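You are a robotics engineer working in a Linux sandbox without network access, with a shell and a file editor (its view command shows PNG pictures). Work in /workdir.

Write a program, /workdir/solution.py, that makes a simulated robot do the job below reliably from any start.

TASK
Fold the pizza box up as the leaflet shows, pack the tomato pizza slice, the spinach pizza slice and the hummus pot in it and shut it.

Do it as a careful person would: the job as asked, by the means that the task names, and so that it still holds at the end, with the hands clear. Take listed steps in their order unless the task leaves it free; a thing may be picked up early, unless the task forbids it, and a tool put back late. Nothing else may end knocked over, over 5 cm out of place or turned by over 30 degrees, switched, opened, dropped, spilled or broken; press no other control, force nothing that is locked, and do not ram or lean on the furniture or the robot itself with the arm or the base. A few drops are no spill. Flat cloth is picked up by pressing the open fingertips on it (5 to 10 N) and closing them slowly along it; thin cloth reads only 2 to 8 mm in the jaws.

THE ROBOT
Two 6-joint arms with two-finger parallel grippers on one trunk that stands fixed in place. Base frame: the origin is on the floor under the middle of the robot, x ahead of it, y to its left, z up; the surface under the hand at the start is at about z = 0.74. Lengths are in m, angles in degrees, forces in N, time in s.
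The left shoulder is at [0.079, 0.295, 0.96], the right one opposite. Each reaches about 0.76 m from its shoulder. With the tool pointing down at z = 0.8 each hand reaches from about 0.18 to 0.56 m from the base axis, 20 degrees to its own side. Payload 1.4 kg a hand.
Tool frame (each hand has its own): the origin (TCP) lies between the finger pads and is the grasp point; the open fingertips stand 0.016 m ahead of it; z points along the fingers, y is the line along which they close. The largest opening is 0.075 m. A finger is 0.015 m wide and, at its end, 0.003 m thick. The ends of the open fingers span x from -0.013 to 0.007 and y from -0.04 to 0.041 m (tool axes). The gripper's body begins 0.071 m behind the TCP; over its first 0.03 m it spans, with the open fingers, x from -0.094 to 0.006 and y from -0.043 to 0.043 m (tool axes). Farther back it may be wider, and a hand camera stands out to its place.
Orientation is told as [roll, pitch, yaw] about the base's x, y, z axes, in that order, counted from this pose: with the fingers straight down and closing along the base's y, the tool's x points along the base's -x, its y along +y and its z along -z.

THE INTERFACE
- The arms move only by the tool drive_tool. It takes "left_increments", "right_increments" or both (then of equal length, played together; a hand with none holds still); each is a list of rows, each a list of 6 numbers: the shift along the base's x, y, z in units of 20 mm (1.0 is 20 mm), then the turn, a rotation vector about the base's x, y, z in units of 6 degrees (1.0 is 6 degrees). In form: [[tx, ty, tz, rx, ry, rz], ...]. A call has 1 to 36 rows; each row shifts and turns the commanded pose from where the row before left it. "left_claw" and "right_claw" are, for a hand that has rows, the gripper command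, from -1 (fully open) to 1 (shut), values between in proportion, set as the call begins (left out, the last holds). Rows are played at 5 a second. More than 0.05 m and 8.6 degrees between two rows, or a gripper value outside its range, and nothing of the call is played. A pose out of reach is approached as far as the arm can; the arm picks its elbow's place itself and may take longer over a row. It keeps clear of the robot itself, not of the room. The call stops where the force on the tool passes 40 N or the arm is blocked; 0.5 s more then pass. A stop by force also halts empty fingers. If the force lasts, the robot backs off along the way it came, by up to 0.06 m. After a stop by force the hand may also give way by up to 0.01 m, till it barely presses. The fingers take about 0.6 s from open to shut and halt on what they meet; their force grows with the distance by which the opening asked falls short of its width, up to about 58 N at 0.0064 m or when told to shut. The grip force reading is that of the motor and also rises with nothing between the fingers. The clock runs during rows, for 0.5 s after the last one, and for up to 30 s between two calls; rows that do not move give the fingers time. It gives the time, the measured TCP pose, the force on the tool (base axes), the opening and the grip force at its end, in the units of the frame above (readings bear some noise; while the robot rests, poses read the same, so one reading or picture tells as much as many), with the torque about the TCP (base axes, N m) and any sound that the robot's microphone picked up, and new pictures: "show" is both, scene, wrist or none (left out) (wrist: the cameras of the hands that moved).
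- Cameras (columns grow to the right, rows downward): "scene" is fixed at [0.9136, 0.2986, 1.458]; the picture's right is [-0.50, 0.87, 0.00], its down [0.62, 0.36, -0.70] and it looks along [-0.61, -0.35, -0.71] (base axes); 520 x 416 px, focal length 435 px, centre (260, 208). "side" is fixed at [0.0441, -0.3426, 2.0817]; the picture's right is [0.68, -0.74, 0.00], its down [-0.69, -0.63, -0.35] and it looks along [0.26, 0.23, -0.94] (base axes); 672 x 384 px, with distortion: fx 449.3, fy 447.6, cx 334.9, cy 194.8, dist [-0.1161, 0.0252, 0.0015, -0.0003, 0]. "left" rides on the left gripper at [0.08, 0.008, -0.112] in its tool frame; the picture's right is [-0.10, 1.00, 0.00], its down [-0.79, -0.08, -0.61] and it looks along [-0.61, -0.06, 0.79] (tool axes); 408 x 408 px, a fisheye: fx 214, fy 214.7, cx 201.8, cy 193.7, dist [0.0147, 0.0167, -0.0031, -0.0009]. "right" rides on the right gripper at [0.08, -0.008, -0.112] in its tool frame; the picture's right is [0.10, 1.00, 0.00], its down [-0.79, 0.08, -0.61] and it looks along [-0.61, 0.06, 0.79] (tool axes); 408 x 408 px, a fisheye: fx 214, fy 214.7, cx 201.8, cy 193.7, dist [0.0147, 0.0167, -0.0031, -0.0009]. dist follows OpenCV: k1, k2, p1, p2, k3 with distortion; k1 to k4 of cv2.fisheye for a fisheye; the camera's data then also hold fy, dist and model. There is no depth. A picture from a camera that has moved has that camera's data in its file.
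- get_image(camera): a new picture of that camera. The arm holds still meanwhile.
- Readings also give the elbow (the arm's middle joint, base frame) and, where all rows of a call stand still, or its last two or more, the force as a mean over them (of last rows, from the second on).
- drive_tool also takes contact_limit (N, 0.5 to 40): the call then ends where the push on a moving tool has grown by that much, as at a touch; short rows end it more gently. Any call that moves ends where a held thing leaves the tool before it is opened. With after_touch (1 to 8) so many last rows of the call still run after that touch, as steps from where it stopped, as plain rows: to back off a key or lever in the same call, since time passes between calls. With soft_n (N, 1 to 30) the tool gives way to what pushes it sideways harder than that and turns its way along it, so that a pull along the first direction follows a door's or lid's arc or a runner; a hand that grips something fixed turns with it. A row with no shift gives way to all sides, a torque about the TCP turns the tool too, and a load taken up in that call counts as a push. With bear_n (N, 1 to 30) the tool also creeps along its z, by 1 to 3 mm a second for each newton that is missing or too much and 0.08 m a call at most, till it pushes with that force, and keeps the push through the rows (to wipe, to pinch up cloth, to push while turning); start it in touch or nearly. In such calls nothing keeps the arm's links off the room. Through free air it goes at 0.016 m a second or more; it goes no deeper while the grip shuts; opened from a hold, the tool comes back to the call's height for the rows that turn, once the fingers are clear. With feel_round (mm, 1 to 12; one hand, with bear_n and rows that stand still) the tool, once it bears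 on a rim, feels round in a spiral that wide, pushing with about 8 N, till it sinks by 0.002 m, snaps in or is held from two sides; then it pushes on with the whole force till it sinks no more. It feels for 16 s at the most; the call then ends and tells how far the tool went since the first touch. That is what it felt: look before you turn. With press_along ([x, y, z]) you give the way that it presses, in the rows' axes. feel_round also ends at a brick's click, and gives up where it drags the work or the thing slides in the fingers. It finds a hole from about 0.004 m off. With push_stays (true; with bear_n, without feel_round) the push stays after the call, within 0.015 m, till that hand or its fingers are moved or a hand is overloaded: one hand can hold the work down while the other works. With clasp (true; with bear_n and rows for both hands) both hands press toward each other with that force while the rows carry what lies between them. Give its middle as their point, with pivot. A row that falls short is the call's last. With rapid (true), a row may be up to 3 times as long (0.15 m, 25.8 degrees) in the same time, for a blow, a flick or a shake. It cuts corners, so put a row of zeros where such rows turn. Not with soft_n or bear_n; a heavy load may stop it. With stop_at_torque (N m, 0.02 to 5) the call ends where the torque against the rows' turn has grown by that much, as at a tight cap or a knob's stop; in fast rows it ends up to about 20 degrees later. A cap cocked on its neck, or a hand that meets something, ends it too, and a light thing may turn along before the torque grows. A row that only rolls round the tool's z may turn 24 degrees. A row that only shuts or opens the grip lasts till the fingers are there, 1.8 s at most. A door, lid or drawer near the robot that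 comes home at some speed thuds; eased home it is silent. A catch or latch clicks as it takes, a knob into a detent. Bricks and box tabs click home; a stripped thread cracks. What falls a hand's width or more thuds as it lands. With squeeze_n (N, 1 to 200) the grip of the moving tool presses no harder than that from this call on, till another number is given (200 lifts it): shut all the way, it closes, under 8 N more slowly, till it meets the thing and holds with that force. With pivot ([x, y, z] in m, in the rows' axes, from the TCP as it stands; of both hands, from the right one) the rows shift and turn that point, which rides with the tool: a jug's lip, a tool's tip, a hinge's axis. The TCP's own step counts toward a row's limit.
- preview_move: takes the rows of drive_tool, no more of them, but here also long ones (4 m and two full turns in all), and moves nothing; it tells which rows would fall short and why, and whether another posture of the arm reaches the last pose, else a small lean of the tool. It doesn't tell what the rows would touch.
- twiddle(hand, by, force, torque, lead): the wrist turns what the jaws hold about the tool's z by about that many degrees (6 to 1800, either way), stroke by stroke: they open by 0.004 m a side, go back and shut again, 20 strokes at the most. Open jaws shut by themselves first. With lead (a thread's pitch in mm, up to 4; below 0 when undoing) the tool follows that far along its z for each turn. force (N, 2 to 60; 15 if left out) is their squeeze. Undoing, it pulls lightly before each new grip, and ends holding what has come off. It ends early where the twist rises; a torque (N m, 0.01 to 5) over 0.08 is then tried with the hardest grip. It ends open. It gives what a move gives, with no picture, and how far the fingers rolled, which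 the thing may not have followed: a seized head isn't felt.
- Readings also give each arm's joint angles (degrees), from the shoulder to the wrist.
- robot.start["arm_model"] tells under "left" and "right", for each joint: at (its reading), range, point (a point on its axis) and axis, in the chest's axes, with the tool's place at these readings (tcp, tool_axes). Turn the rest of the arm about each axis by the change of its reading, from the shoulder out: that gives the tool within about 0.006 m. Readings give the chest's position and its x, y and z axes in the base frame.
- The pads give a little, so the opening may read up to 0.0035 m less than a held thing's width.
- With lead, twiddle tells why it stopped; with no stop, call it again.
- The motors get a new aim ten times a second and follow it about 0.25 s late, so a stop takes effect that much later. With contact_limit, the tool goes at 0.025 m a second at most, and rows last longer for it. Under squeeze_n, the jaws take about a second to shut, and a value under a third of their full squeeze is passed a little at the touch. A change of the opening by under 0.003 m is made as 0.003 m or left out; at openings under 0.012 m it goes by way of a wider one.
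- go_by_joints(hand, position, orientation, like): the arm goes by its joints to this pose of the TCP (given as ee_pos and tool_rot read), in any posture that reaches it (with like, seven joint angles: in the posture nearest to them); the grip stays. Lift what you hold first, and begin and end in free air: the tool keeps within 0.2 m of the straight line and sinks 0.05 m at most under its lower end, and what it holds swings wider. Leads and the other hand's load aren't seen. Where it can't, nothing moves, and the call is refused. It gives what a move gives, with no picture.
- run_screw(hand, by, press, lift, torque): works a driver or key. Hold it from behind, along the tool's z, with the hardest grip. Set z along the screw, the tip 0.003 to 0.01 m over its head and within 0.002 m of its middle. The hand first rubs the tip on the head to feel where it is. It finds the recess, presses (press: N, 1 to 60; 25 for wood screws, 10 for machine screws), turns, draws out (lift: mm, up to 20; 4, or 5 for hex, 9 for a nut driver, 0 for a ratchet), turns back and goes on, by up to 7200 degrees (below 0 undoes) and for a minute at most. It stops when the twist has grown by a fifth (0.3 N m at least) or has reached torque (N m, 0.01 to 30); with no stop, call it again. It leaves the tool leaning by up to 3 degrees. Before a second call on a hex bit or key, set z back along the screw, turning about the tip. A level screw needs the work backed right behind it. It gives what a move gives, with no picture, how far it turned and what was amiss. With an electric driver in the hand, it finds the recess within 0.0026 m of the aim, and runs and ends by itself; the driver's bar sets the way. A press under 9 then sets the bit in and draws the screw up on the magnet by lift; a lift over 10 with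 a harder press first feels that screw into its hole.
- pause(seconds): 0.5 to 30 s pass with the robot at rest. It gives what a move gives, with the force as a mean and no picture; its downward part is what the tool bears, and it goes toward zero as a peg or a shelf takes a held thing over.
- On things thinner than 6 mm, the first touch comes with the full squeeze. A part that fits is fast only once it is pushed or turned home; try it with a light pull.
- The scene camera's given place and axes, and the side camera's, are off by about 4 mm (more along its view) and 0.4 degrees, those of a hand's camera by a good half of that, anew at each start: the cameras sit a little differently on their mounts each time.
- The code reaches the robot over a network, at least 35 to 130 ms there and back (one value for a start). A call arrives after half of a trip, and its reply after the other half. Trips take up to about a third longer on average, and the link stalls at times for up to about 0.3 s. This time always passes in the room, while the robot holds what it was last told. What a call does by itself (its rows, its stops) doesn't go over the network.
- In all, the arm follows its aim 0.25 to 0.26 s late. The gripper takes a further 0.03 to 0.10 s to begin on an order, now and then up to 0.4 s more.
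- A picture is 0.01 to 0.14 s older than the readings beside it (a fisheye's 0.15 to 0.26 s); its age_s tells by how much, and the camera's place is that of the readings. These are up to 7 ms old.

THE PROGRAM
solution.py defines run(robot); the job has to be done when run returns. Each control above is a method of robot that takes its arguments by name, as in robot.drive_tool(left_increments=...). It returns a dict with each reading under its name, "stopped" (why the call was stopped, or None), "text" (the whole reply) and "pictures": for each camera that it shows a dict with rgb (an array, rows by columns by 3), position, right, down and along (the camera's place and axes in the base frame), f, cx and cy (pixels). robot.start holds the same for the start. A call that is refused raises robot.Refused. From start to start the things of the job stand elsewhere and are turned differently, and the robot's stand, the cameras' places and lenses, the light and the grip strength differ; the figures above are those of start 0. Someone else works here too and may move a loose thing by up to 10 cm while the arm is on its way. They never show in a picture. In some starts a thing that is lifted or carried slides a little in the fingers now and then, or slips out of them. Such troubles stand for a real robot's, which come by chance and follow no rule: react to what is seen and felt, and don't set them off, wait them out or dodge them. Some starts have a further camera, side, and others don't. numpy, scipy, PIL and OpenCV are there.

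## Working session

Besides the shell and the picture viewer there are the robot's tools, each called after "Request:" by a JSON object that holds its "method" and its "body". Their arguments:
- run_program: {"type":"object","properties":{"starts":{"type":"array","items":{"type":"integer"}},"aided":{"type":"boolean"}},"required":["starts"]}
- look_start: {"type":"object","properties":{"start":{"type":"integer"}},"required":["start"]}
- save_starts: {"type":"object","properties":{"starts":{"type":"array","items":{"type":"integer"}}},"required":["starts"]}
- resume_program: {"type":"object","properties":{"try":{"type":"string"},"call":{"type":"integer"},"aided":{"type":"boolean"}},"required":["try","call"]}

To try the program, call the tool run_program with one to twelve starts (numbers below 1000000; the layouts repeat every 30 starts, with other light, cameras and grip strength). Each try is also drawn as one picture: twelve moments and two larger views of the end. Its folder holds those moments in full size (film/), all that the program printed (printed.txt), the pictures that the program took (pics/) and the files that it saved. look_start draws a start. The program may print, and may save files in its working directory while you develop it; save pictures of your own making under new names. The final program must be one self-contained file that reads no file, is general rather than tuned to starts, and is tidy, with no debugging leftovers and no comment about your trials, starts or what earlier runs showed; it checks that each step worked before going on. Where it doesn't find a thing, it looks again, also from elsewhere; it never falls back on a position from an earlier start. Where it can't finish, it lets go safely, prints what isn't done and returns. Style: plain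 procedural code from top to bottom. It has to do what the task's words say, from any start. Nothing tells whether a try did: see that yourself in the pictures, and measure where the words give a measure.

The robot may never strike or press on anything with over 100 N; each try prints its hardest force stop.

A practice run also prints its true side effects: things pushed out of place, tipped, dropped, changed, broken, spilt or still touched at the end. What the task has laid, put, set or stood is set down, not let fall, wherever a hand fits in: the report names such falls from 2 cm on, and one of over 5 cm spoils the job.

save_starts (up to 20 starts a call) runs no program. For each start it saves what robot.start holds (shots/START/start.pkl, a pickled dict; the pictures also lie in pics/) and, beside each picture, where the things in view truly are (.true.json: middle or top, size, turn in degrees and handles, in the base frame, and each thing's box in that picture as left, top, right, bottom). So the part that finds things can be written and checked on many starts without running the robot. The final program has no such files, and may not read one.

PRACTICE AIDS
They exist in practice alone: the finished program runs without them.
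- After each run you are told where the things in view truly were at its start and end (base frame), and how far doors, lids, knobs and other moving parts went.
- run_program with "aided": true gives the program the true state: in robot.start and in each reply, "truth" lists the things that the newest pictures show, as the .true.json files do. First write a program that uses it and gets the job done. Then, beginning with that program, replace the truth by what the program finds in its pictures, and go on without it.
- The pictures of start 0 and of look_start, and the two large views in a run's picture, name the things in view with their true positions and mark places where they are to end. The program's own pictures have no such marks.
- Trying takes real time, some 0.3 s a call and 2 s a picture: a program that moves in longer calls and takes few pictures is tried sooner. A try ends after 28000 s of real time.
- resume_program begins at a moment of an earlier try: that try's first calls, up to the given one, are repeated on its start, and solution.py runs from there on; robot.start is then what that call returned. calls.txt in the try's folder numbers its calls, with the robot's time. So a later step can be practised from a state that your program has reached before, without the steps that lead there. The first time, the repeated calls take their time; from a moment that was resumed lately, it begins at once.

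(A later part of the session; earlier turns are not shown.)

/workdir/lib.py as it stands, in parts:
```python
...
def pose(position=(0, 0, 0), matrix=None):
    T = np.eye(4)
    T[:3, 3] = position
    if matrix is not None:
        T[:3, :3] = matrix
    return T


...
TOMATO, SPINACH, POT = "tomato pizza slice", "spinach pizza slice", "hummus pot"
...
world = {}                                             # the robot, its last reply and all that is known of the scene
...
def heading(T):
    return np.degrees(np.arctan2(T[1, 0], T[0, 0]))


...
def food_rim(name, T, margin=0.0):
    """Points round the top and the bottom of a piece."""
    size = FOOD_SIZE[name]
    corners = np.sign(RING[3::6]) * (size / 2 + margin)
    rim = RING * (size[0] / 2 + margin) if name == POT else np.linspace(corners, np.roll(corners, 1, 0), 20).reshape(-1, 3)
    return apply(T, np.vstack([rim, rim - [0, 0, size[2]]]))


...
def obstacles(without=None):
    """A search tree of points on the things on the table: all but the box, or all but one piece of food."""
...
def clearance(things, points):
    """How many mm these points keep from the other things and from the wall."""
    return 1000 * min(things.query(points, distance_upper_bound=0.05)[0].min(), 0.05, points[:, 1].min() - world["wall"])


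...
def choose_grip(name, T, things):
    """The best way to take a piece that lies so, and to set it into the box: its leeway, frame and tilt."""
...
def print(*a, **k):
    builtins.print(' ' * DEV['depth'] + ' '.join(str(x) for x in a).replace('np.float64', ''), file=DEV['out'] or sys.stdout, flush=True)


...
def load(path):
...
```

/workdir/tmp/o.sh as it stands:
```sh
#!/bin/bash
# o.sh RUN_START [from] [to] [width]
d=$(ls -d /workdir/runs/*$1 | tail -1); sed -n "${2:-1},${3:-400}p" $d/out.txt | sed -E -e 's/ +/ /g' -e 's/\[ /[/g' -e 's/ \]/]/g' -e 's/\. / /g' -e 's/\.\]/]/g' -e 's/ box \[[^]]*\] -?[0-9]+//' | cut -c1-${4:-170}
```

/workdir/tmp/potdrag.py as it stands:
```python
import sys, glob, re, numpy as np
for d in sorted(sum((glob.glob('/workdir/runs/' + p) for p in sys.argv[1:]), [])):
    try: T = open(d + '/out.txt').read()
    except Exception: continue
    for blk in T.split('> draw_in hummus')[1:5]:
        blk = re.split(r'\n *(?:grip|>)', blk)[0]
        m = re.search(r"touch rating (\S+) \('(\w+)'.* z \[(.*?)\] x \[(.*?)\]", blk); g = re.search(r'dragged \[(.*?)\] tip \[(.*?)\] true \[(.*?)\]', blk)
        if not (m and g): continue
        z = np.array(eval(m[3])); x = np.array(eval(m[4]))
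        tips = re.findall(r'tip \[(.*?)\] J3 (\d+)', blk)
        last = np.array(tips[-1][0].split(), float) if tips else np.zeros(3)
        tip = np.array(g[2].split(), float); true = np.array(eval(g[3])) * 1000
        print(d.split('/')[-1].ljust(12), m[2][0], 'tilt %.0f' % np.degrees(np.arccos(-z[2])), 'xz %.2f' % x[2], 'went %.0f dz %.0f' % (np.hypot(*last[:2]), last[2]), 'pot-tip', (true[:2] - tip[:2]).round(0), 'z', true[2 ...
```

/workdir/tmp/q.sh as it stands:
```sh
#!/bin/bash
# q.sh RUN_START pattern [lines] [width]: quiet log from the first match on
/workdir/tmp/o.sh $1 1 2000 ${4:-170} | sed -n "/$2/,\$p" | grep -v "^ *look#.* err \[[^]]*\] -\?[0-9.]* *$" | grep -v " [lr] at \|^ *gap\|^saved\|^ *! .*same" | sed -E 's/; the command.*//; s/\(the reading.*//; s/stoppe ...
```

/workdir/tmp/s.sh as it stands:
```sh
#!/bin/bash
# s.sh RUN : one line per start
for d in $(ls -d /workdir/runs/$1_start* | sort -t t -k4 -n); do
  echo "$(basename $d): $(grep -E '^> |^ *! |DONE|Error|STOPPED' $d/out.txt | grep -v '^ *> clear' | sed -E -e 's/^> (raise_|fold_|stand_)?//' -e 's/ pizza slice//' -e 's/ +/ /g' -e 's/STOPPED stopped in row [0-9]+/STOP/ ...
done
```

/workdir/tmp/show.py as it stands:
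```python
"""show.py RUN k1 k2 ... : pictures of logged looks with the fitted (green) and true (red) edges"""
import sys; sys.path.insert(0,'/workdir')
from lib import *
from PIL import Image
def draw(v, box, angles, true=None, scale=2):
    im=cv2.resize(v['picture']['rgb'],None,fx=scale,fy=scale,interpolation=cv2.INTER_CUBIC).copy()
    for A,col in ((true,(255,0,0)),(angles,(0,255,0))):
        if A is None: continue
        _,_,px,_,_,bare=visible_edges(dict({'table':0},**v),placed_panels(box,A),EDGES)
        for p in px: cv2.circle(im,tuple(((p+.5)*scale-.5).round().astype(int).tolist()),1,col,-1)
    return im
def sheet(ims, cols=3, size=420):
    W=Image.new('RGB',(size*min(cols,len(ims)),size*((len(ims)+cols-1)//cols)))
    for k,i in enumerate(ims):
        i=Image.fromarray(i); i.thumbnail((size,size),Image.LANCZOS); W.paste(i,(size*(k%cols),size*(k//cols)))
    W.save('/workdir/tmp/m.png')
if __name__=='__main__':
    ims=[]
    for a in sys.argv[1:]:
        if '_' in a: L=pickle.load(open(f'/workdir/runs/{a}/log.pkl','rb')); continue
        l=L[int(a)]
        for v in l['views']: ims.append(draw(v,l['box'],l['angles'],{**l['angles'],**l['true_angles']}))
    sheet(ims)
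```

```bash
cd /workdir; tmp/s.sh 122 | cut -c1-420; tmp/q.sh 122_start73 "^> pack_next" 400 150 | grep -v "^   *tip\|rise\|> fetch\|touch -\?[0-9]" | grep -A60 "draw_in spinach" | head -48
```

```text
122_start43: survey ;sides ; STOP (right hand): the arm was blocked (hand on something outside); the co; STOP (right hand): the held thing left the tool; the commanded pose is now;ears ;front ;lid_parts ;back ;pack_next ;NOT DONE pack;  call 1787 t 5060.8 real 3791 s cpu 1794 s
122_start48: survey ;sides ;ears ;front ;lid_parts ;back ;pack_next ;shut_lid ;ALL DONE t [-23. -37. 11.] 90 | s [-23. 28. 11.] 90 | h [55. 17. 13.] 100;  call 916 t 1754.8 real 916 s cpu 113 s
122_start54: survey ;sides ; STOP (right hand): the arm was blocked (hand on something outside); the co; STOP (right hand): the held thing left the tool; the commanded pose is now; STOP (right hand): the arm was blocked (hand on something outside); the co;ears ;front ;lid_parts ; STOP (right hand): the arm was blocked; the commanded pose is now the meas;back ;pack_next ;NOT DONE pack;  call 1933 t 2880.9 real 1954 s 
122_start66: survey ;sides ;ears ;front ;lid_parts ;back ;pack_next ;shut_lid ;ALL DONE t [-20. -39. 11.] 90 | s [-26. 28. 11.] 89 | h [54. 15. 13.] 159;  call 865 t 1788.8 real 1143 s cpu 212 s
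122_start67: survey ;sides ; STOP (right hand): the force on the tool passed its limit at 40 N (the rea; ! Halted stopped in row 5 (right hand): the force on the tool passed its l;sides ; STOP (right hand): the arm was blocked (hand on something outside); the co;ears ;front ;lid_parts ;back ;pack_next ; ! Halted the box has been moved; ! NotDone the spinach was not found;NOT DONE the spinach was not found;  call 1056
122_start73: survey ;sides ; STOP (left hand): the arm was blocked (hand on something outside); the com; STOP (right hand): the arm was blocked (hand on something outside); the co; STOP (right hand): the held thing left the tool; the commanded pose is now;ears ;front ;lid_parts ;back ;pack_next ;NOT DONE pack;  call 1815 t 4926.3 real 3661 s cpu 1637 s
122_start83: survey ;sides ; STOP (right hand): the held thing left the tool; the commanded pose is now;ears ;front ;lid_parts ;back ;pack_next ;NOT DONE pack;  call 1376 t 2552.7 real 1942 s cpu 500 s
122_start96: survey ;sides ; STOP (right hand): the arm was blocked (hand on something outside); the co;ears ;front ;lid_parts ;back ;pack_next ; ! Halted a pose was out of reach;pack_next ; STOP (left hand): the force on the tool passed its limit at 40 N (the read; ! Halted stopped in row 24 (left hand): the force on the tool passed its l;pack_next ; STOP (right hand): the force on the tool passed its limit at 40 N 
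 > draw_in spinach pizza slice
 touch rating -1.2 ('right', array([0., -0., 0])) z [0.56, 0.18, -0.81] x [0.31, -0.95, -0.0]
 tip [-7.4 -6.7 0.4] J3 45
 tip [-16.1 -14.7 0.5] J3 52
 tip [-23.6 -23.4 -0.1] J3 58
 tip [-32.1 -30.8 0] J3 64
 tip [-39.7 -38.9 -0.2] J3 68
 dragged [-39.9 -39.9 0] tip [657.9 -128.7 757.9] true [0.652, -0.124, 0.747]
 grip -111.0 [660.5 -119.4] -83 0
 > draw_in spinach pizza slice
 touch rating -1.2 ('right', array([-2.7, 21.8, -0])) z [0.49, 0.15, -0.86] x [-0.29, 0.96, -0.0]
 tip [-9.6 -7.7 -1] J3 59
 tip [-16.8 -14.5 -1.3] J3 64
 tip [-23.8 -21.2 -1.3] J3 68
 tip [-33.2 -29.9 -1.3] J3 72
 tip [-40.5 -37.3 -1.5] J3 76
 dragged [-39.9 -39.9 0] tip [617.3 -124.4 758.1] true [0.616, -0.156, 0.747]
 grip -111.0 [624.5 -151] -79 0
 > draw_in spinach pizza slice
 touch rating -2.7 ('right', array([0., -0., 0])) z [0.42, 0.11, -0.9] x [-0.87, -0.23, -0.44]
 food#28 spinac 0.05 MISSED err [26 10] -8
 food#29 spinac 1.76 err [3 -1] 1
 grip -111.0 [618.6 -157.1] -78 0
 > draw_in spinach pizza slice
 touch rating -1.0 ('right', array([0., -0., 0])) z [0.5, 0.13, -0.86] x [-0.83, -0.21, -0.52]
 food#30 spinac 0.00 MISSED err [92 138] 169
 food#31 spinac 1.74 err [3 -1] 1
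 grip -111.0 [618.5 -156.7] -78 0
 > draw_in spinach pizza slice
 touch rating -1.1 ('right', array([0., -0., 0])) z [0.5, 0.13, -0.86] x [-0.83, -0.21, -0.52]
 food#32 spinac 0.00 MISSED err [92 138] 169
 food#33 spinac 1.74 err [3 -1] 1
 grip -111.0 [618.5 -156.7] -78 0
 > draw_in spinach pizza slice
 touch rating -1.1 ('right', array([0., -0., 0])) z [0.5, 0.13, -0.86] x [-0.83, -0.21, -0.52]
 food#34 spinac 0.00 MISSED err [92 138] 169
 food#35 spinac 1.75 err [3 -1] 1
 grip -111.0 [618.5 -156.7] -78 0
 > draw_in spinach pizza slice
 touch rating -1.1 ('right', array([0., -0., 0])) z [0.5, 0.13, -0.86] x [-0.83, -0.21, -0.52]
 food#36 spinac 0.00 MISSED err [92 138] 169
 food#37 spinac 1.74 err [3 -1] 1
 grip -111.0 [618.5 -156.7] -78 0
 > draw_in spinach pizza slice
 touch rating -1.1 ('right', array([0., -0., 0])) z [0.5, 0.13, -0.86] x [-0.83, -0.21, -0.52]
 food#38 spinac 0.00 MISSED err [92 138] 169
 food#39 spinac 1.74 err [3 -1] 1
 grip -111.0 [618.5 -156.7] -78 0
```

```bash
cd /workdir && tmp/q.sh 122_start83 "^> pack_next" 400 150 | grep -v "^   *tip\|rise\|> fetch" | grep -A200 "hummus" | head -70
```

```text
 > draw_in hummus pot
 touch rating -34.5 ('left', array([3.1, 3.9, -0])) z [0.65, 0.12, -0.75] x [-0.4, -0.79, -0.46]
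 touch -19.9 after 2
 dragged [-53.2 -66.5 0] tip [726.6 195 742.4] true [0.722, 0.187, 0.75]
 food#20 hummus 0.54 MISSED err [-5 7]
 food#21 hummus 1.11 err [3 -1]
 grip -111.0 [724 186.5] 90 23
 > draw_in hummus pot
 touch rating -37.0 ('left', array([3.1, 3.9, -0])) z [0.58, -0.1, -0.81] x [0.17, 0.99, -0.0]
 touch -27.6 after 2
 dragged [-53.2 -66.5 0] tip [754.4 203.1 736.1] true [0.746, 0.186, 0.75]
 food#24 hummus 0.30 MISSED err [-5 22]
 food#25 hummus 1.06 err [3 -1]
 grip -111.0 [749.2 183.2] 90 23
 > draw_in hummus pot
 touch rating -4.6 ('left', array([3.9, 3.1, -0])) z [0.76, -0.13, -0.64] x [0.17, 0.99, -0.0]
 food#26 hummus 0.33 MISSED err [-10 26]
 food#27 hummus 1.05 err [3 -1]
 grip -111.0 [749.2 183.2] 90 23
 > draw_in hummus pot
 touch rating -4.6 ('left', array([3.9, 3.1, -0])) z [0.76, -0.13, -0.64] x [0.17, 0.99, -0.0]
 food#28 hummus 0.33 MISSED err [-10 28]
 food#29 hummus 1.05 err [3 -1]
 grip -111.0 [749.2 183.2] 90 23
 > draw_in hummus pot
 touch rating -30.3 ('left', array([4.3, 2.6, -0])) z [0.83, 0.15, -0.53] x [-0.24, -0.76, -0.6]
 food#30 hummus 0.22 MISSED err [-31 93]
 food#31 hummus 1.06 err [3 -1]
 grip -111.0 [749.2 183.2] 90 23
 > draw_in hummus pot
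 touch rating -30.3 ('left', array([4.3, 2.6, -0])) z [0.83, 0.15, -0.53] x [-0.24, -0.76, -0.6]
 food#32 hummus 0.22 MISSED err [-33 91]
 food#33 hummus 1.06 err [3 -1]
 grip -111.0 [749.2 183.2] 90 23
 > draw_in hummus pot
 touch rating -30.3 ('left', array([4.3, 2.6, -0])) z [0.83, 0.15, -0.53] x [-0.24, -0.76, -0.6]
 food#34 hummus 0.22 MISSED err [-31 93]
 food#35 hummus 1.06 err [4 -1]
 grip -111.0 [750 183.2] 90 23
 > draw_in hummus pot
 touch rating -4.9 ('left', array([4.3, 2.6, -0])) z [0.76, -0.13, -0.64] x [0.17, 0.99, -0.0]
 food#36 hummus 0.33 MISSED err [-9 26]
 food#37 hummus 1.06 err [3 -1]
 grip -111.0 [749.2 183.2] 90 23
 > draw_in hummus pot
 touch rating -30.3 ('left', array([4.3, 2.6, -0])) z [0.83, 0.15, -0.53] x [-0.24, -0.76, -0.6]
 food#38 hummus 0.23 MISSED err [-32 96]
 food#39 hummus 1.06 err [3 -1]
 grip -111.0 [749.2 183.2] 90 23
 > draw_in hummus pot
 touch rating -30.3 ('left', array([4.3, 2.6, -0])) z [0.83, 0.15, -0.53] x [-0.24, -0.76, -0.6]
 food#40 hummus 0.24 MISSED err [-30 95]
 food#41 hummus 1.06 err [3 -1]
 grip -111.0 [749.2 183.2] 90 23
 > draw_in hummus pot
 touch rating -4.4 ('left', array([4.3, 2.6, -0])) z [0.76, -0.13, -0.64] x [0.17, 0.99, -0.0]
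 food#42 hummus 0.33 MISSED err [-12 32]
 food#43 hummus 1.05 err [3 -1]
 grip -111.0 [749.2 183.2] 90 23
 > draw_in hummus pot
 touch rating -4.4 ('left', array([4.3, 2.6, -0])) z [0.76, -0.13, -0.64] x [0.17, 0.99, -0.0]
 food#44 hummus 0.33 MISSED err [-11 28]
 food#45 hummus 1.05 err [3 -1]
 food#46 hummus 1.06 err [3 -1]
 look#62 left 0.60err [2 -6] 0.8 OFF {back: 34/39, fw: 97/92}
 food#47 tomato 0.55 err [-0 10] -0
 t [-22.8 -19.2] -89
 s [-26.8 35.8] -90
> pack_next 
 station pack 0.370 -0.025 6 cost 1, here 4
```

```bash
cd /workdir && for s in 54 67 96; do echo "=== $s"; tmp/q.sh 122_start$s "^> pack_next" 600 130 | grep -v "^   *tip\|rise\|> fetch\|^  *look#\|^ *[tsh] \[" | awk '/MISSED/{m++; if(m>6)next} {print}' | grep -v "food#.* 1\.[0-9]* err" | sed -E 's/array\(//; s/ pizza slice//' | awk 'f||/draw_in|NOWAY|hummus/{f=1;print}' | head -52; done
```

```text
=== 54
 > draw_in spinach
 touch rating 1.1 ('left', [0., -0., 0])) z [0.52, -0.0, -0.86] x [-0.86, 0.0, -0.52]
 touch -2.3 after 2
 tip [-0.4 -11.1 0.3] J3 57
 tip [-0.4 -21.8 0.8] J3 53
 tip [-1.7 -33.1 1] J3 51
 tip [-2 -44.1 1.1] J3 47
 tip [-1.9 -53.7 1.5] J3 43
 dragged [0 -53.2 0] tip [596.2 45.1 755.1] true [0.591, 0.071, 0.747]
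 grip 5.4 [603.9 57.3] -12 35
 > pick spinach 35
 food#15 spinac 0.97 err [-2 -7] -180
 food#16 spinac 0.80 err [-2 -8] 178
 touch 1.5 after 2
 food#17 spinac 0.04 MISSED err [-3 -1] 179
 > put spinach 35
 in hand [-15.4 0.3] 0.04 was 1.2 to [-25 29]
 touch 4.8 after 1
 food#19 spinac 0.69 err [5 -5] 179
 touch 2.2 after 1
 touch 2.0 after 1
 food#21 spinac 0.63 err [-0 -6] 179
 touch 2.8 after 1
 touch 2.3 after 1
 food#23 spinac 0.65 err [-2 -7] -180
> pack_next 
 grip -111.0 [748 118] 90 23
 > draw_in hummus pot
 touch rating -38.6 ('left', [4.9, 0.8, -0])) z [0.74, -0.2, -0.64] x [0.26, 0.97, -0.0]
 touch -2.4 after 2
 tip [0.4 -6.5 29.9] J3 40
 tip [-36.7 -3.6 3.5] J3 49
 tip [-36.5 -6.1 1.9] J3 54
 tip [-46.1 -8.5 1.6] J3 60
 tip [-58.1 -11.4 1.7] J3 65
 tip [-69.6 -13.4 1.7] J3 70
 tip [-80.9 -14.6 1.6] J3 74
 dragged [-79.8 -13.3 0] tip [684.4 101.9 762.7] true [0.683, 0.108, 0.75]
 grip -111.0 [691.7 95] 90 23
 > draw_in hummus pot
 touch rating -4.4 ('left', [4.9, 0.8, -0])) z [0.66, 0.02, -0.75] x [-0.51, -0.73, -0.46]
 touch -1.8 after 2
 tip [-2.2 -6.8 18.4] J3 41
 tip [-35.3 -4.5 1.7] J3 48
 tip [-37.7 -5.1 0.9] J3 54
 tip [-46.1 -8.5 0.9] J3 60
 tip [-58.6 -11.6 0.6] J3 65
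 tip [-71 -14.1 0.9] J3 70
 tip [-82.2 -16.4 0.6] J3 74
 dragged [-79.8 -13.3 0] tip [625.9 74.8 761.3] true [0.615, 0.088, 0.75]
 grip -9.9 [623.9 74.4] -15 31
 > draw_in hummus pot
=== 67
 > draw_in hummus pot
 touch rating 3.7 ('right', [4.5, 2.2, -0])) z [0.49, 0.32, -0.81] x [-0.55, 0.83, -0.0]
 touch -2.9 after 2
 tip [-8.1 -4.1 1.2] J3 55
 tip [-20.9 -11 0.9] J3 63
 tip [-30.4 -16.1 0.8] J3 68
 tip [-41 -22.1 0.8] J3 73
 tip [-50.7 -27.4 0.7] J3 78
 dragged [-53.2 -26.6 0] tip [546.3 42.8 760.4] true [0.542, 0.03, 0.75]
 grip 13.8 [544 34] 15 31
 > pick hummus pot 31
 food#12 hummus 0.24 MISSED err [-30 -13]
 food#13 hummus 0.28 MISSED err [113 68]
 grip 13.6 [541.8 29] 15 31
 > pick hummus pot 31
 food#16 hummus 0.29 MISSED err [-15 2]
 food#17 hummus 0.27 MISSED err [-4 15]
 grip 11.2 [545 26.5] 15 31
 > pick hummus pot 31
 food#20 hummus 0.22 MISSED err [-14 3]
 food#21 hummus 0.26 MISSED err [2 -18]
 grip 13.8 [542.5 30.5] 15 31
 > draw_in hummus pot
 touch rating 7.4 ('left', [-0., 5., -0])) z [0.43, -0.07, -0.9] x [-0.89, 0.14, -0.44]
 touch -2.7 after 2
 tip [0.1 -12.3 0.6] J3 60
 tip [-0.4 -23.6 0.6] J3 57
 tip [-0.2 -32.5 0.8] J3 55
 dragged [0 -26.6 0] tip [542.5 5.7 759.2] true [0.542, -0.002, 0.75]
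 grip 11.1 [543.3 1.2] 0 31
 > pick hummus pot 31
 touch 5.3 after 1
 food#28 hummus 0.64 err [2 3]
 touch 0.4 after 1
 > put hummus pot 31
 in hand [-3.4 1.4] 0.5 was -0.2 to [53 16]
 touch 1.8 after 1
 touch 1.7 after 1
 touch 1.8 after 1
 touch 1.7 after 1
 touch 2.1 after 1
> pack_next 
 grip -111.0 [686.1 50] 117 0
 > draw_in spinach
 touch rating -4.5 ('left', [-0., 0., 0])) z [0.55, -0.22, -0.81] x [0.37, 0.93, -0.0]
 touch -2.6 after 2
 tip [-9.4 1.5 1.8] J3 45
 tip [-20.1 5.4 2.1] J3 53
 dragged [-20.6 5.4 -0] tip [675.1 69.1 757.2] true [0.669, 0.057, 0.747]
 grip -111.0 [669.8 68.6] 119 0
 > draw_in spinach
 touch rating -3.8 ('left', [10.7, -19.2, -0])) z [0.55, -0.21, -0.81] x [0.36, 0.93, -0.0]
=== 96
 > draw_in hummus pot
 touch rating -4.6 ('left', [4.7, 1.6, -0])) z [0.74, -0.2, -0.64] x [0.26, 0.97, -0.0]
 touch -3.1 after 2
 tip [-8.6 -7.8 2.4] J3 68
 tip [-20.4 -11.1 2.8] J3 73
 tip [-31.1 -13.3 3.1] J3 77
 tip [-53.4 -13.5 -16.4] J3 80
 dragged [-79.8 -26.6 0] tip [669.9 121.9 742.9] true [0.7, 0.12, 0.763]
 food#19 hummus 0.47 MISSED err [-2 -7]
 food#20 hummus 0.99 err [-13 -2]
 grip -111.0 [697 125.5] 90 23
 > draw_in hummus pot
 touch rating -3.5 ('left', [4.5, 2.2, -0])) z [0.65, 0.05, -0.75] x [-0.47, -0.75, -0.46]
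 food#22 hummus 0.42 MISSED err [0 2]
 grip -111.0 [687.5 118] 90 23
 > draw_in hummus pot
 touch rating -3.3 ('left', [4.5, 2.2, -0])) z [0.63, -0.18, -0.75] x [-0.71, -0.53, -0.46]
 food#24 hummus 0.48 MISSED err [-13 5]
 grip -111.0 [687.5 118] 90 23
 > draw_in hummus pot
 touch rating -3.3 ('left', [4.5, 2.2, -0])) z [0.63, -0.18, -0.75] x [-0.71, -0.53, -0.46]
 food#26 hummus 0.55 MISSED err [-13 5]
 grip -111.0 [687.5 118.8] 90 23
 > draw_in hummus pot
 touch rating -4.2 ('left', [4.5, 2.2, -0])) z [0.56, -0.16, -0.81] x [0.28, 0.96, -0.0]
 food#28 hummus 0.44 MISSED err [-10 -4]
 grip -111.0 [687.5 118.8] 90 23
 > draw_in hummus pot
 touch rating -4.2 ('left', [4.5, 2.2, -0])) z [0.56, -0.16, -0.81] x [0.28, 0.96, -0.0]
 food#30 hummus 0.44 MISSED err [-10 -1]
 grip -111.0 [689 118.8] 90 23
 > draw_in hummus pot
 touch rating -4.7 ('left', [4.5, 2.2, -0])) z [0.42, -0.3, -0.86] x [0.59, 0.81, -0.0]
 grip -111.0 [689 120.2] 90 23
 > draw_in hummus pot
 touch rating -9.5 ('right', [4.5, 2.2, -0])) z [0.54, 0.74, -0.41] x [0.81, -0.59, -0.0]
 food#35 hummus 0.63 err [-9 -2]
 food#36 hummus 0.62 err [-9 -3]
 food#37 hummus 0.61 err [-9 -11]
 NOTE left hand out of reach, approached as far as the arm can: row 8 (row 8: the arm would meet the other arm; short by 0.009 m a
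 NOTE left hand out of reach, approached as far as the arm can: row 1 (row 1: the arm would meet the other arm; short by 0.014 m a
 NOTE left hand out of reach, approached as far as the arm can: row 1 (row 1: the arm would meet the other arm; short by 0.019 m a
 NOTE left hand out of reach, approached as far as the arm can: row 1 (row 1: the arm would meet the other arm; short by 0.023 m a
 NOTE left hand out of reach, approached as far as the arm can: row 1 (row 1: the arm would meet the other arm; short by 0.027 m a
 NOTE left hand out of reach, approached as far as the arm can: row 1 (row 1: the arm would meet the other arm; short by 0.032 m a
 NOTE left hand out of reach, approached as far as the arm can: row 1 (row 1: the arm would meet the other arm; short by 0.037 m a
 ! Halted a pose was out of reach
> clear_hands 
> pack_next 
 grip -111.0 [690.5 109.2] 90 23
 > draw_in hummus pot
 touch rating -4.4 ('left', [4.9, 0.8, -0])) z [0.41, -0.31, -0.86] x [0.6, 0.8, -0.0]
```

```bash
cd /workdir && ls runs/122_start73/*.pkl | xargs -n1 basename | tr '\n' ' '; cat > tmp/amap.py <<'EOF'
import sys,glob,pickle,numpy as np
sys.path.insert(0,'/workdir')
import lib
from lib import *
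np.set_printoptions(suppress=True,precision=0,linewidth=200)
world.update(pickle.load(open(glob.glob(f'runs/{sys.argv[1]}.pkl')[0],'rb'))['world'])
name={'s':SPINACH,'t':TOMATO,'h':POT}[sys.argv[2]]
T=world['food'][name]; things=obstacles(name); p=things.data
print(T[:2,3]*1000,heading(T),'box',world['box'][:2,3]*1000,heading(world['box']))
for x in np.arange(0.3,0.76,0.025):
    row=''
    for y in np.arange(-0.15,0.3,0.0125):
        m=(np.abs(p[:,0]-x)<0.0125)&(np.abs(p[:,1]-y)<0.00625)
        c='.' if not m.any() else '#'
        X=pose([x-T[0,3],y-T[1,3],0])@T
        if c=='.' and y>-0.06 and x>0.45 and x<0.66 and clearance(things,food_rim(name,X))>3:
            r=choose_grip(name,X,things)[0]
            c='-' if r<0 else str(min(9,int(r)))
        row+=c
    print(f'{x*1000:.0f} '+row)
EOF
python3 tmp/amap.py '122_start73/08*' s
```

```text
01_survey.pkl 02_raise_sides.pkl 03_fold_ears.pkl 04_fold_front.pkl 05_raise_lid_parts.pkl 06_stand_back.pkl 07_pack_next.pkl 08_pack_next.pkl 09_pack_next.pkl 10_pack_next.pkl 11_pack_next.pkl 12_pack_next.pkl 13_pack_next.pkl 14_pack_next.pkl 15_pack_next.pkl 16_pack_next.pkl 17_pack_next.pkl 18_pack_next.pkl drive.pkl food.pkl log.pkl [686. -93.] -175.0 box [413.  -6.] 5.283320627008429
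300 ....................................
325 .##################.................
350 ##..#######......##.................
375 .##..##...#......##.................
400 ..#..##...#......##.................
425 ..#..##...#......##.................
450 ..#..#.#########.-#.02.21---------..
475 ..#..##...-##-.#..##....--##########
500 .###.###############33...###########
525 ##.##.......0.....0--0...#######.###
550 ........-----0--------...###########
575 ........--------------...#########.#
600 ........--------------...###########
625 ........--------------....######..##
650 ........--------------...#######..##
675 ..........................######..##
700 ............................###...##
725 ....................................
750 ....................................
```

```bash
cd /workdir && python3 tmp/potdrag.py '1[12][0-9]_start*' | tail -60 | cut -c1-170; cat tmp/fshow.py
```

```text
112_start25  l tilt 42 xz -0.67 went 56 dz 1 pot-tip [-7. -3.] z 750.0 J3 65
112_start26  l tilt 26 xz -0.31 went 22 dz 1 pot-tip [-5.  9.] z 750.0 J3 60
114_start0   l tilt 18 xz -0.22 went 31 dz 0 pot-tip [  2. -11.] z 750.0 J3 72
114_start18  l tilt 41 xz -0.66 went 26 dz 2 pot-tip [  0. -12.] z 750.0 J3 76
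114_start19  l tilt 41 xz -0.66 went 52 dz 3 pot-tip [ 4. -7.] z 750.0 J3 69
114_start2   r tilt 41 xz -0.46 went 81 dz 2 pot-tip [-9.  5.] z 750.0 J3 63
114_start2   l tilt 36 xz -0.42 went 28 dz 2 pot-tip [-4.  7.] z 750.0 J3 70
114_start20  l tilt 31 xz -0.52 went 30 dz 1 pot-tip [  2. -15.] z 750.0 J3 76
114_start23  l tilt 36 xz -0.00 went 72 dz 3 pot-tip [  3. -24.] z 750.0 J3 54
114_start23  l tilt 41 xz -0.66 went 78 dz 3 pot-tip [ -5. -16.] z 750.0 J3 55
114_start23  l tilt 31 xz -0.52 went 29 dz 2 pot-tip [ -5. -14.] z 750.0 J3 55
114_start6   l tilt 41 xz -0.00 went 78 dz 4 pot-tip [ -1. -16.] z 750.0 J3 52
114_start6   l tilt 36 xz -0.59 went 80 dz 3 pot-tip [ -4. -12.] z 750.0 J3 57
114_start7   r tilt 36 xz -0.00 went 35 dz 0 pot-tip [-10. -19.] z 750.0 J3 56
117_start13  l tilt 50 xz -0.77 went 49 dz -18 pot-tip [ 44. -25.] z 750.0 J3 61
117_start13  l tilt 50 xz -0.77 went 47 dz -18 pot-tip [ 22. -19.] z 763.0 J3 61
117_start13  r tilt 41 xz -0.00 went 0 dz 0 pot-tip [-12. -18.] z 763.0 J3 
117_start13  r tilt 41 xz -0.00 went 0 dz 0 pot-tip [-13. -18.] z 763.0 J3 
117_start4   l tilt 36 xz -0.59 went 29 dz 0 pot-tip [-18.  12.] z 750.0 J3 60
117_start8   r tilt 58 xz -0.00 went 54 dz 2 pot-tip [-4. -4.] z 750.0 J3 64
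117_start9   r tilt 36 xz -0.00 went 52 dz 2 pot-tip [ 2. -5.] z 750.0 J3 65
117_start9   l tilt 26 xz -0.44 went 26 dz 1 pot-tip [-2. -0.] z 750.0 J3 63
120_start30  l tilt 18 xz -0.22 went 26 dz 1 pot-tip [ 2. -2.] z 750.0 J3 72
120_start32  r tilt 41 xz -0.46 went 81 dz 2 pot-tip [-4.  6.] z 750.0 J3 66
120_start48  l tilt 41 xz -0.66 went 28 dz 2 pot-tip [-4. -5.] z 750.0 J3 74
120_start48  l tilt 31 xz -0.36 went 26 dz 2 pot-tip [-4. -4.] z 750.0 J3 72
120_start52  l tilt 41 xz -0.46 went 53 dz 2 pot-tip [  2. -17.] z 750.0 J3 70
120_start54  l tilt 50 xz -0.00 went 79 dz 2 pot-tip [-7.  0.] z 750.0 J3 39
120_start54  l tilt 41 xz -0.46 went 80 dz 0 pot-tip [-9. 15.] z 750.0 J3 46
120_start54  l tilt 36 xz -0.59 went 55 dz 0 pot-tip [-16.  11.] z 750.0 J3 55
120_start54  l tilt 31 xz -0.52 went 30 dz 0 pot-tip [-10.   6.] z 750.0 J3 68
120_start55  l tilt 41 xz -0.66 went 38 dz 1 pot-tip [-5.  5.] z 750.0 J3 63
120_start58  l tilt 50 xz -0.00 went 80 dz 2 pot-tip [-9. -9.] z 750.0 J3 69
120_start58  l tilt 36 xz -0.59 went 28 dz 2 pot-tip [-7.  3.] z 750.0 J3 67
120_start63  l tilt 36 xz -0.00 went 81 dz 1 pot-tip [-8.  0.] z 750.0 J3 60
121_start49  l tilt 36 xz -0.42 went 57 dz 2 pot-tip [-3. -1.] z 750.0 J3 62
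121_start66  l tilt 41 xz -0.00 went 86 dz 3 pot-tip [ 1. -7.] z 750.0 J3 52
121_start66  l tilt 31 xz -0.36 went 43 dz 3 pot-tip [5. 1.] z 750.0 J3 55
121_start67  r tilt 36 xz -0.00 went 58 dz 1 pot-tip [ -3. -13.] z 750.0 J3 55
121_start67  l tilt 26 xz -0.44 went 29 dz 2 pot-tip [ -4. -10.] z 750.0 J3 67
121_start72  l tilt 18 xz -0.00 went 31 dz 0 pot-tip [  6. -12.] z 750.0 J3 64
121_start72  l tilt 31 xz -0.52 went 31 dz 2 pot-tip [-1.  1.] z 750.0 J3 67
121_start78  l tilt 36 xz -0.42 went 30 dz 2 pot-tip [2. 2.] z 750.0 J3 71
121_start83  l tilt 36 xz -0.00 went 75 dz 4 pot-tip [10. 10.] z 750.0 J3 50
121_start83  l tilt 31 xz -0.00 went 73 dz 4 pot-tip [27. 20.] z 750.0 J3 64
121_start83  l tilt 36 xz -0.59 went 28 dz 3 pot-tip [ 2. 10.] z 750.0 J3 64
122_start43  r tilt 41 xz -0.00 went 81 dz 2 pot-tip [ -6. -14.] z 750.0 J3 41
122_start48  l tilt 41 xz -0.66 went 29 dz 2 pot-tip [-1. -1.] z 750.0 J3 73
122_start54  l tilt 50 xz -0.00 went 82 dz 2 pot-tip [-1.  6.] z 750.0 J3 40
122_start54  l tilt 41 xz -0.46 went 84 dz 1 pot-tip [-11.  13.] z 750.0 J3 41
122_start54  l tilt 36 xz -0.59 went 28 dz 1 pot-tip [-12.  13.] z 750.0 J3 59
122_start66  l tilt 41 xz -0.00 went 66 dz -25 pot-tip [61. 16.] z 750.0 J3 59
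122_start66  l tilt 41 xz -0.00 went 84 dz 3 pot-tip [ 3. -8.] z 750.0 J3 53
122_start66  l tilt 36 xz -0.59 went 61 dz 3 pot-tip [-1.  0.] z 750.0 J3 56
122_start67  r tilt 36 xz -0.00 went 58 dz 1 pot-tip [ -4. -13.] z 750.0 J3 55
122_start67  l tilt 26 xz -0.44 went 33 dz 1 pot-tip [-0. -8.] z 750.0 J3 60
122_start73  r tilt 41 xz -0.00 went 87 dz 1 pot-tip [ -0. -11.] z 750.0 J3 44
122_start83  l tilt 41 xz -0.46 went 0 dz 0 pot-tip [-5. -8.] z 750.0 J3 
122_start83  l tilt 36 xz -0.00 went 0 dz 0 pot-tip [ -8. -17.] z 750.0 J3 
122_start96  l tilt 50 xz -0.00 went 55 dz -16 pot-tip [30. -2.] z 763.0 J3 68
"""fshow.py RUN k... : logged food finds with the fitted (green) outline"""
import sys; sys.path.insert(0,'/workdir'); sys.path.insert(0,'/workdir/tmp')
from lib import *
import show
ims=[]
for a in sys.argv[1:]:
    if '_' in a: L=pickle.load(open(f'/workdir/runs/{a}/food.pkl','rb')); continue
    l=L[int(a)]; v=l['views'][0]
    im=cv2.resize(v['picture']['rgb'],None,fx=2,fy=2,interpolation=cv2.INTER_CUBIC).copy()
    for p in project(v['picture'],apply(inverse(v['pose']),food_rim(l['name'],l['T'])[:24 if l['name']==POT else 80])): cv2.circle(im,tuple(((p+.5)*2-.5).round().astype(int).tolist()),1,(0,255,0),-1)
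    cv2.putText(im,f"{a} {l['score']:.2f}",(10,40),0,1.2,(255,255,255),2)
    print(a,l['name'][:3],round(l['score'],2),(l['T'][:2,3]*1000).round(0), l['true'] and l['true']['centre'], 'cam',(v['pose'][:3,3]*1000).round(0))
    ims.append(im)
show.sheet(ims,3 if len(ims)!=8 else 4,460 if len(ims)<7 else 380)
```

```bash
cd /workdir && for r in 120_start54 122_start54 122_start73 122_start43 117_start13 121_start66 122_start96; do echo "$r: $(grep -E 'station (lid|pack|shut)' runs/$r/out.txt | uniq | head -5 | tr -s ' ' | tr '\n' ';') $(grep shares runs/$r/out.txt | cut -c1-80)"; done; ls runs | grep -E "_start(13|43|73)$" | tr '\n' ' '; python3 tmp/fshow.py 122_start83 20 26 30 122_start73 28 30 122_start67 12 122_start96 19 26
```

```text
120_start54:  station pack 0.420 0.012 6 cost 6, here 685; station shut 0.420 -0.050 -2 cost 4, here 154;  shares [0.7, 0.84, 0.84, 0.81] 0.32400000000000023 [ 517. -152.] -26.7258670744
122_start54:  station lid 0.390 -0.038 10 cost 1, here 2; station pack 0.420 0.012 6 cost 6, here 246;  shares [0.7, 0.84, 0.84, 0.8] 0.32400000000000023 [ 517. -153.] -26.71525492560
122_start73:  station lid 0.380 -0.050 10 cost 0, here 9; station pack 0.400 -0.050 18 cost 69, here 265; station pack 0.410 0.000 6 cost 3, here 265;  shares [0.85, 0.91, 0.82, 0.87] 0.33000000000000024 [ 490. -261.] 9.34903024361
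122_start43:  station lid 0.380 -0.050 10 cost 0, here 7; station pack 0.400 -0.038 22 cost 50, here 330; station pack 0.410 0.000 10 cost 4, here 330;  shares [0.91, 0.86, 0.83, 0.82] 0.32400000000000023 [ 491. -259.] 9.18476328270
117_start13:  station lid 0.380 -0.050 10 cost 0, here 2; station pack 0.400 -0.038 22 cost 45, here 416; station pack 0.410 0.000 6 cost 3, here 416; station pack 0.410 -0.012 2 cost 4, here 67; station pack 0.410 0.012 2 cost 5, here 151;  shares [0.94, 0.92, 0.8, 0.76] 0.33000000000000024 [ 490. -259.] 9.118822188065
121_start66:  station lid 0.380 -0.050 10 cost 0, here 5; station pack 0.400 -0.050 -18 cost 18, here 140; station pack 0.400 -0.050 -18 cost 18, here 13; station pack 0.400 -0.050 -18 cost 18, here 17; station pack 0.410 0.000 6 cost 4, here 8;  shares [0.89, 0.83, 0.83, 0.78] 0.33200000000000024 [ 463. -194.] -17.260410410
122_start96:  station lid 0.390 -0.038 6 cost 0, here 3; station pack 0.400 -0.012 10 cost 3, here 49;  shares [0.85, 0.86, 0.8, 0.76] 0.32600000000000023 [ 461. -196.] -17.2507365916
100_start13 104_start13 112_start13 116_start43 117_start13 121_start73 122_start43 122_start73 20 hum 0.54 [716. 194.] [0.721, 0.187, 0.75] cam [611. 128. 874.]
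26 hum 0.33 [736. 210.] [0.746, 0.184, 0.75] cam [676. 281. 915.]
30 hum 0.22 [715. 277.] [0.746, 0.184, 0.75] cam [623. 112. 844.]
28 spi 0.05 [ 642. -146.] [0.616, -0.156, 0.748] cam [ 506. -187.  901.]
30 spi 0.0 [708. -18.] [0.616, -0.156, 0.748] cam [ 495. -194.  895.]
12 hum 0.24 [510.  16.] [0.54, 0.029, 0.75] cam [417.   6. 839.]
19 hum 0.47 [698. 113.] [0.7, 0.12, 0.763] cam [610. 212. 912.]
26 hum 0.55 [687. 125.] [0.7, 0.12, 0.763] cam [558. 111. 871.]
```

View /workdir/tmp/m.png

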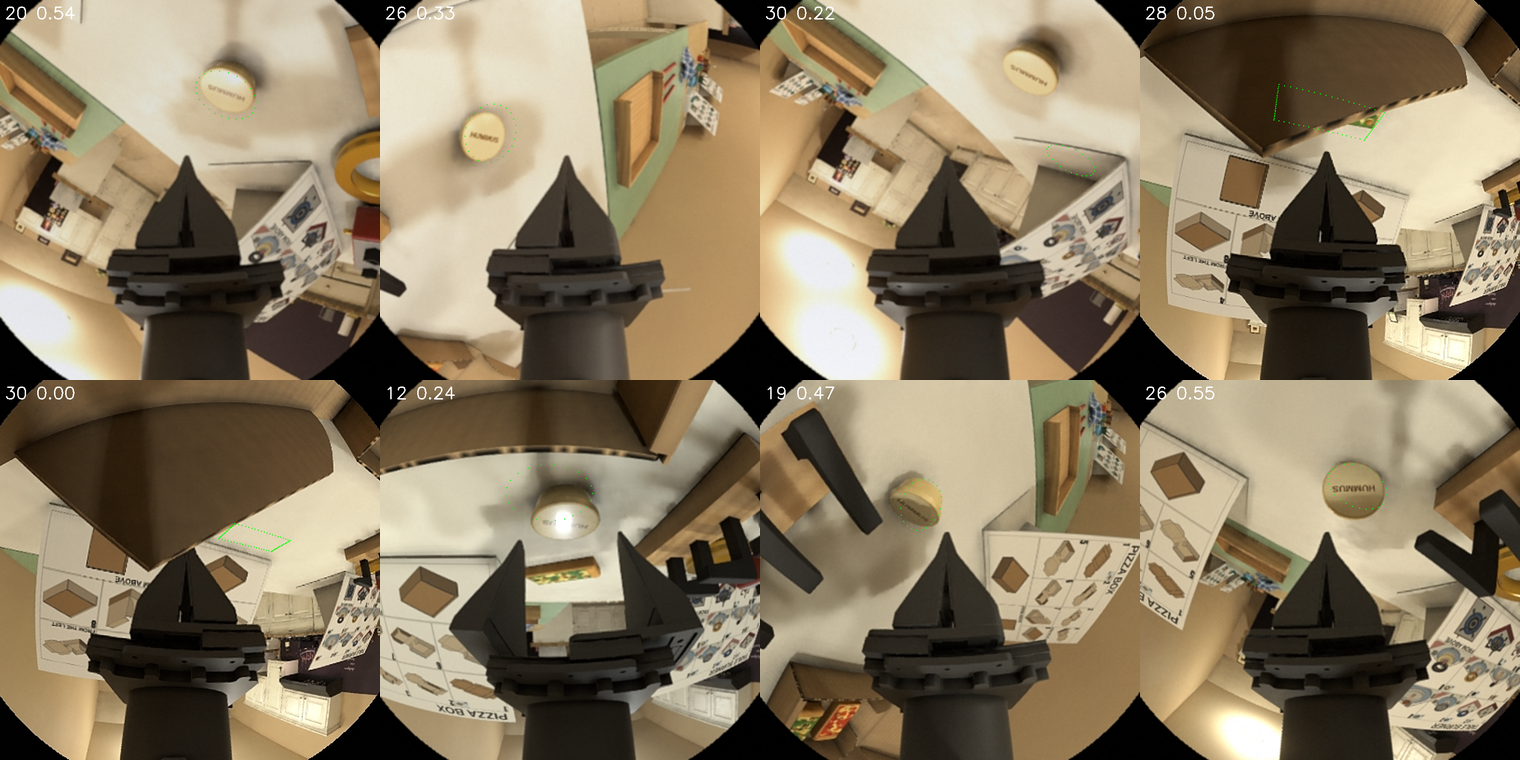

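```bash
cd /workdir && grep -A22 "draw_in hummus" runs/122_start83/out.txt | grep -v "tip \[" | head -14 | cut -c1-120; grep -B12 -m1 "draw_in hummus" runs/122_start83/out.txt | cut -c1-130; sed -n '/^RING/,$p' src/b_track.py
```

```text
  > draw_in hummus pot
   touch rating -34.5 ('left', array([ 3.1,  3.9, -0. ])) z [0.65, 0.12, -0.75] x [-0.4, -0.79, -0.46]
   rise 13.0
   touch -19.9 after 2
   food#20 hummus 0.54 MISSED err [-5.  7.]
   food#21 hummus 1.11  err [ 3. -1.]
  grip -111.0 [724.  186.5] 90 23
  > draw_in hummus pot
   touch rating -37.0 ('left', array([ 3.1,  3.9, -0. ])) z [0.58, -0.1, -0.81] x [0.17, 0.99, -0.0]
   rise 16.9
   touch -27.6 after 2
   food#24 hummus 0.30 MISSED err [-5. 22.]
   food#25 hummus 1.06  err [ 3. -1.]
  grip -111.0 [749.2 183.2] 90 23
  > put spinach pizza slice 21
   look#60 left 0.85 corr [-1. -0. -3.] box [0.367, -0.039] 5 err [ 4. -0.] -0.3  
   in hand [2.5 2. ] 0.83 was 1.8 to [-26.  29.]
   touch 1.5 after 1
   set 1.5 l at [-25.   29.2   5.7] F [ 0.   0.  -1.5] w 42.1/3 
   look#61 left 0.88 corr [-0. -4. -0.] box [0.368, -0.038] 4 err [ 3. -3.] 0.8  
   t [-19.5 -34.6] -89
   s [-21.8  28.4] -91
saved 08_pack_next at call 649 t 1357.8
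> pack_next 
 > fetch hummus pot
  grip -111.0 [719.2 186.5] 90 23
  > draw_in hummus pot
RING = np.array([[cosd(a), sind(a), 0] for a in range(0, 360, 15)])


def ramp(value, low, high):
    return np.clip((value - low) / (high - low), 0, 1)


def slice_scorer(view, name, gap):
    """Rates places by how well a rectangle of topping, of this slice's colour, and the bread under it end where they should."""
    red, yellow = view["shade"][..., 0] - view["shade"][..., 1], view["shade"][..., 1] - view["shade"][..., 2]
    sauce = ramp(red, 0.42, 0.58) * ramp(red - yellow, -0.15, 0.05) if name == TOMATO else ramp(-red, -0.04, 0.08) * ramp(yellow, 0.2, 0.35)
    topping = np.maximum(sauce, ramp(-red, -0.24, -0.14) * ramp(yellow, 0.3, 0.42))
    rim = [(s * 21.5, y, 0, s, 0, 0) for s in (-1, 1) for y in np.linspace(-44, 32, 10)]
    rim = np.array(rim + [(x, y, 0, 0, s, 0) for s, y in ((-1, -50), (1, 39)) for x in np.linspace(-15, 15, 5)])
    within, beyond = (rim[:, :3] / 1000 + s * gap * rim[:, 3:] for s in (-1, 1))
    middle = np.array([(x, y, 0) for x in (-12, 0, 12) for y in np.linspace(-42, 32, 9)]) / 1000
    ends = [np.array([(x / 1000, s * y, z) for x in (-14, 0, 14) for s in (-1, 1)])
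            for y, z in ((0.052 - gap, 0), (0.052 + gap, 0), (0.052 + gap, -0.016))]
    cheese = ramp(-red, -0.42, -0.28) * ramp(yellow, 0.3, 0.42)

    def score(places, R):
        def at(image, points):
            return seen_at(view, image, places + points @ R.T)
        border = (at(topping, within) * (1 - at(topping, beyond))).mean(1)
        colours = ramp(at(sauce, middle).mean(1), 0.03, 0.25) * ramp(at(cheese, middle).mean(1), -0.05, 0.08)
        on, *off = (at(view["brown"], points) for points in ends)
        return (0.72 * border + 0.28 * ramp(on - np.minimum(*off), 0.08, 0.28).mean(1)) * colours
    return score


def glare_scorer(view, name, gap):
    """Rates places where glare hides the pot's lid, by the tan wall that shows between it and the pale table."""
    red, yellow = view["shade"][..., 0] - view["shade"][..., 1], view["shade"][..., 1] - view["shade"][..., 2]
    burnt = ramp(cv2.GaussianBlur(view["picture"]["rgb"][..., 1].astype(np.float32), (0, 0), 1.0), 236, 248)
    tan = ramp(yellow, 0.1, 0.22) * ramp(-yellow, -0.95, -0.8) * ramp(-red, -0.33, -0.25) * (1 - burnt)
    pale = ramp(-view["brown"], -0.36, -0.24) * ramp(view["shade"][..., 1], -0.7, -0.4)

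    def score(places, R):
        way = (view["pose"][:3, 3] - places) * [1, 1, 0]
        way /= np.linalg.norm(way, axis=2, keepdims=True)
        front = np.concatenate([way @ turn([0, 0, angle]) for angle in range(-54, 55, 18)], 1)
        lid = seen_at(view, burnt, places + np.vstack([RING * (0.026 - gap), RING[::2] * 0.016])).mean(1)
        wall = seen_at(view, tan, places + front * 0.024 - [0, 0, 0.004 + gap]).mean(1)
        table = seen_at(view, pale, places + RING * (0.036 + gap) - [0, 0, 0.021]).mean(1)
        return 0.85 * ramp(lid, 0.5, 1) * wall * ramp(table, 0.6, 0.95)
    return score


def pot_scorer(view, name, gap):
    """Rates places by how well an even cream disc, brighter or yellower than what is round it, with a word on it, shows there."""
    bright = view["shade"][..., :2].mean(2)
    red, yellow = view["shade"][..., 0] - view["shade"][..., 1], view["shade"][..., 1] - view["shade"][..., 2]
    cream = ramp(bright, -1.0, -0.7) * ramp(-red, -0.2, -0.14) * ramp(-yellow, -0.42, -0.33)
    cream *= np.maximum(ramp(yellow, 0.03, 0.11), 0.2 + 0.8 * ramp(bright, -0.05, 0.05))
    within, beyond, word = RING * (0.026 - gap), RING * (0.026 + gap), np.vstack([RING[::3] * 0.004, RING[::2] * 0.009])

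    def score(places, R):
        def at(image, points):
            return seen_at(view, image, places + points @ R.T)
        lid = at(bright, within)
        step = lid - at(bright, beyond)
        rim = ramp(np.maximum(0, step) + 2 * np.maximum(0, at(yellow, within) - at(yellow, beyond)), 0.01, 0.18) * ramp(step, -0.26, -0.12)
        even = ramp(-np.median(np.abs(lid - at(bright, RING * 0.015)), 1), -0.11, -0.06)
        middle = at(bright, word).mean(1)
        darker = ramp(np.percentile(lid, 75, axis=1) - middle, -0.02, 0.04) * ramp(middle - np.median(lid, 1), -0.55, -0.35)
        return ((rim * at(cream, within)).mean(1) * even * (0.3 + 0.7 * darker)) ** 1.6
    return score


def near_pot_scorer(view, name, gap):
    """Rates places near by how well the colour changes across the rims of the pot's lid and foot, in light or shade."""
    red, yellow = view["shade"][..., 0] - view["shade"][..., 1], view["shade"][..., 1] - view["shade"][..., 2]
    bright = view["shade"][..., :2].mean(2)
    colour, glare = np.dstack([yellow, 0.25 * bright]), ramp(bright, -0.1, 0.1)
    cream = np.maximum(glare, ramp(yellow, 0.0, 0.06)) * ramp(-yellow, -0.5, -0.4) * ramp(-red, -0.24, -0.18)

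    def score(places, R):
        def at(image, points):
            return seen_at(view, image, places + points @ R.T)
        front = RING[RING @ R.T @ unit((view["pose"][:3, 3] - places.mean((0, 1))) * [1, 1, 0]) > 0.6]
        within, beyond = (np.vstack([RING * (0.026 + d), front * (0.02 + d) - [0, 0, 0.021]]) for d in (-gap, gap))
        rim = ramp(np.linalg.norm(at(colour, within) - at(colour, beyond), axis=2), 0.02, 0.12)
        even = ramp(-np.median(np.abs(at(yellow, within[:len(RING)]) - at(yellow, RING * 0.013)), 1), -0.09, -0.045)
        return (rim.mean(1) * even * at(cream, RING * 0.018).mean(1)) ** 1.7
    return score


def fit_lid(view, T):
    """The place of the pot's lid, close by: its size in the picture tells the distance better than the table does."""
    shade = np.log(cv2.GaussianBlur(view["picture"]["rgb"].astype(np.float32), (0, 0), 0.7) + 10)
    colour = np.dstack([shade[..., 1] - shade[..., 2], 0.25 * shade[..., :2].mean(2)])
    rim, back = np.array([[cosd(a), sind(a), 0] for a in range(0, 360, 6)]) * 0.0255, inverse(view["pose"])
    prior, moved = np.eye(3) / 0.005 ** 2, np.zeros(3)
    for reach in (4, 3, 2, 2):
        point = apply(T, rim) + moved
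        pixel, ahead = project(view["picture"], apply(back, np.stack([point, point + np.cross(T[:3, 2], rim @ T[:3, :3].T) / 50])))
        normal = (ahead - pixel)[:, ::-1] * [-1, 1] / np.linalg.norm(ahead - pixel, axis=1)[:, None]
        steps = np.arange(-reach - 1, reach + 1.01, 0.25)
        line = pixel[:, None] + steps[None, :, None] * normal[:, None]
        change = np.linalg.norm(sample(colour, line[:, 8:]) - sample(colour, line[:, :-8]), axis=2)
        error, J, step = steps[4:-4][change.argmax(1)], pixel_slopes(view["picture"], back, point, normal)[1], np.zeros(3)
        for _ in range(4):
            weight = 0.3 * (change.max(1) > 0.02) * sample(view["free"], line).min(1) / (0.25 + (error - J @ step) ** 2)
            step = np.linalg.solve(J.T @ (J * weight[:, None]) + prior, J.T @ (weight * error) - prior @ moved)
        moved += step
    return pose(moved * [1, 1, 0]) @ T


def rise_of(view, name, T):
    """By how many mm a piece close by is higher than thought, judged by its size in the picture."""
    eye, rises = view["pose"][:3, 3], np.arange(-21, 28, 3)
    score, spins = (near_pot_scorer(view, name, 0.002), [0]) if name == POT else (slice_scorer(view, name, 0.002), [-2, 0, 2])
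    scores = np.array([best_places(score, pose((eye - T[:3, 3]) * rise / 1000 / (eye[2] - T[2, 3])) @ T, 0.006, 0.001, spins)[0][0] for rise in rises])
    return np.average(rises, weights=np.exp(scores / 0.03)) if scores.max() > 0.6 else 0.0


def search_food(views, name, T, reach, spin, possible=lambda places: True):
    """The best place for a piece of food within a reach and a turn of this one, and how well it shows there (0 to 1 a view)."""
    distance = np.linalg.norm(views[0]["pose"][:3, 3] - T[:3, 3])

    def scorer(gap):
        rater = slice_scorer if name != POT else near_pot_scorer if reach < 0.05 and distance < 0.25 else pot_scorer
        scores = [[rate(view, name, gap) for rate in [rater] + [glare_scorer] * (name == POT)] for view in views]
        return lambda places, R: possible(places[:, 0]) * sum(np.max([score(places, R) for score in either], 0) for either in scores)

    def spins(most, step):
        return [0] if name == POT else np.arange(-most, most + 0.1, step)

    fine = scorer(0.004)
    rough = best_places(scorer(0.007), T, reach, 0.008, spins(spin, 15), 4)
    score, T = max((best_places(fine, T, 0.008, 0.002, spins(9, 3))[0] for _, T in rough), key=lambda p: p[0])
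    T = best_places(scorer(0.002), T, 0.003, 0.00075, spins(3, 1))[0][1]
    return fit_lid(views[0], T) if name == POT and reach < 0.05 and distance < 0.15 else T, score
```

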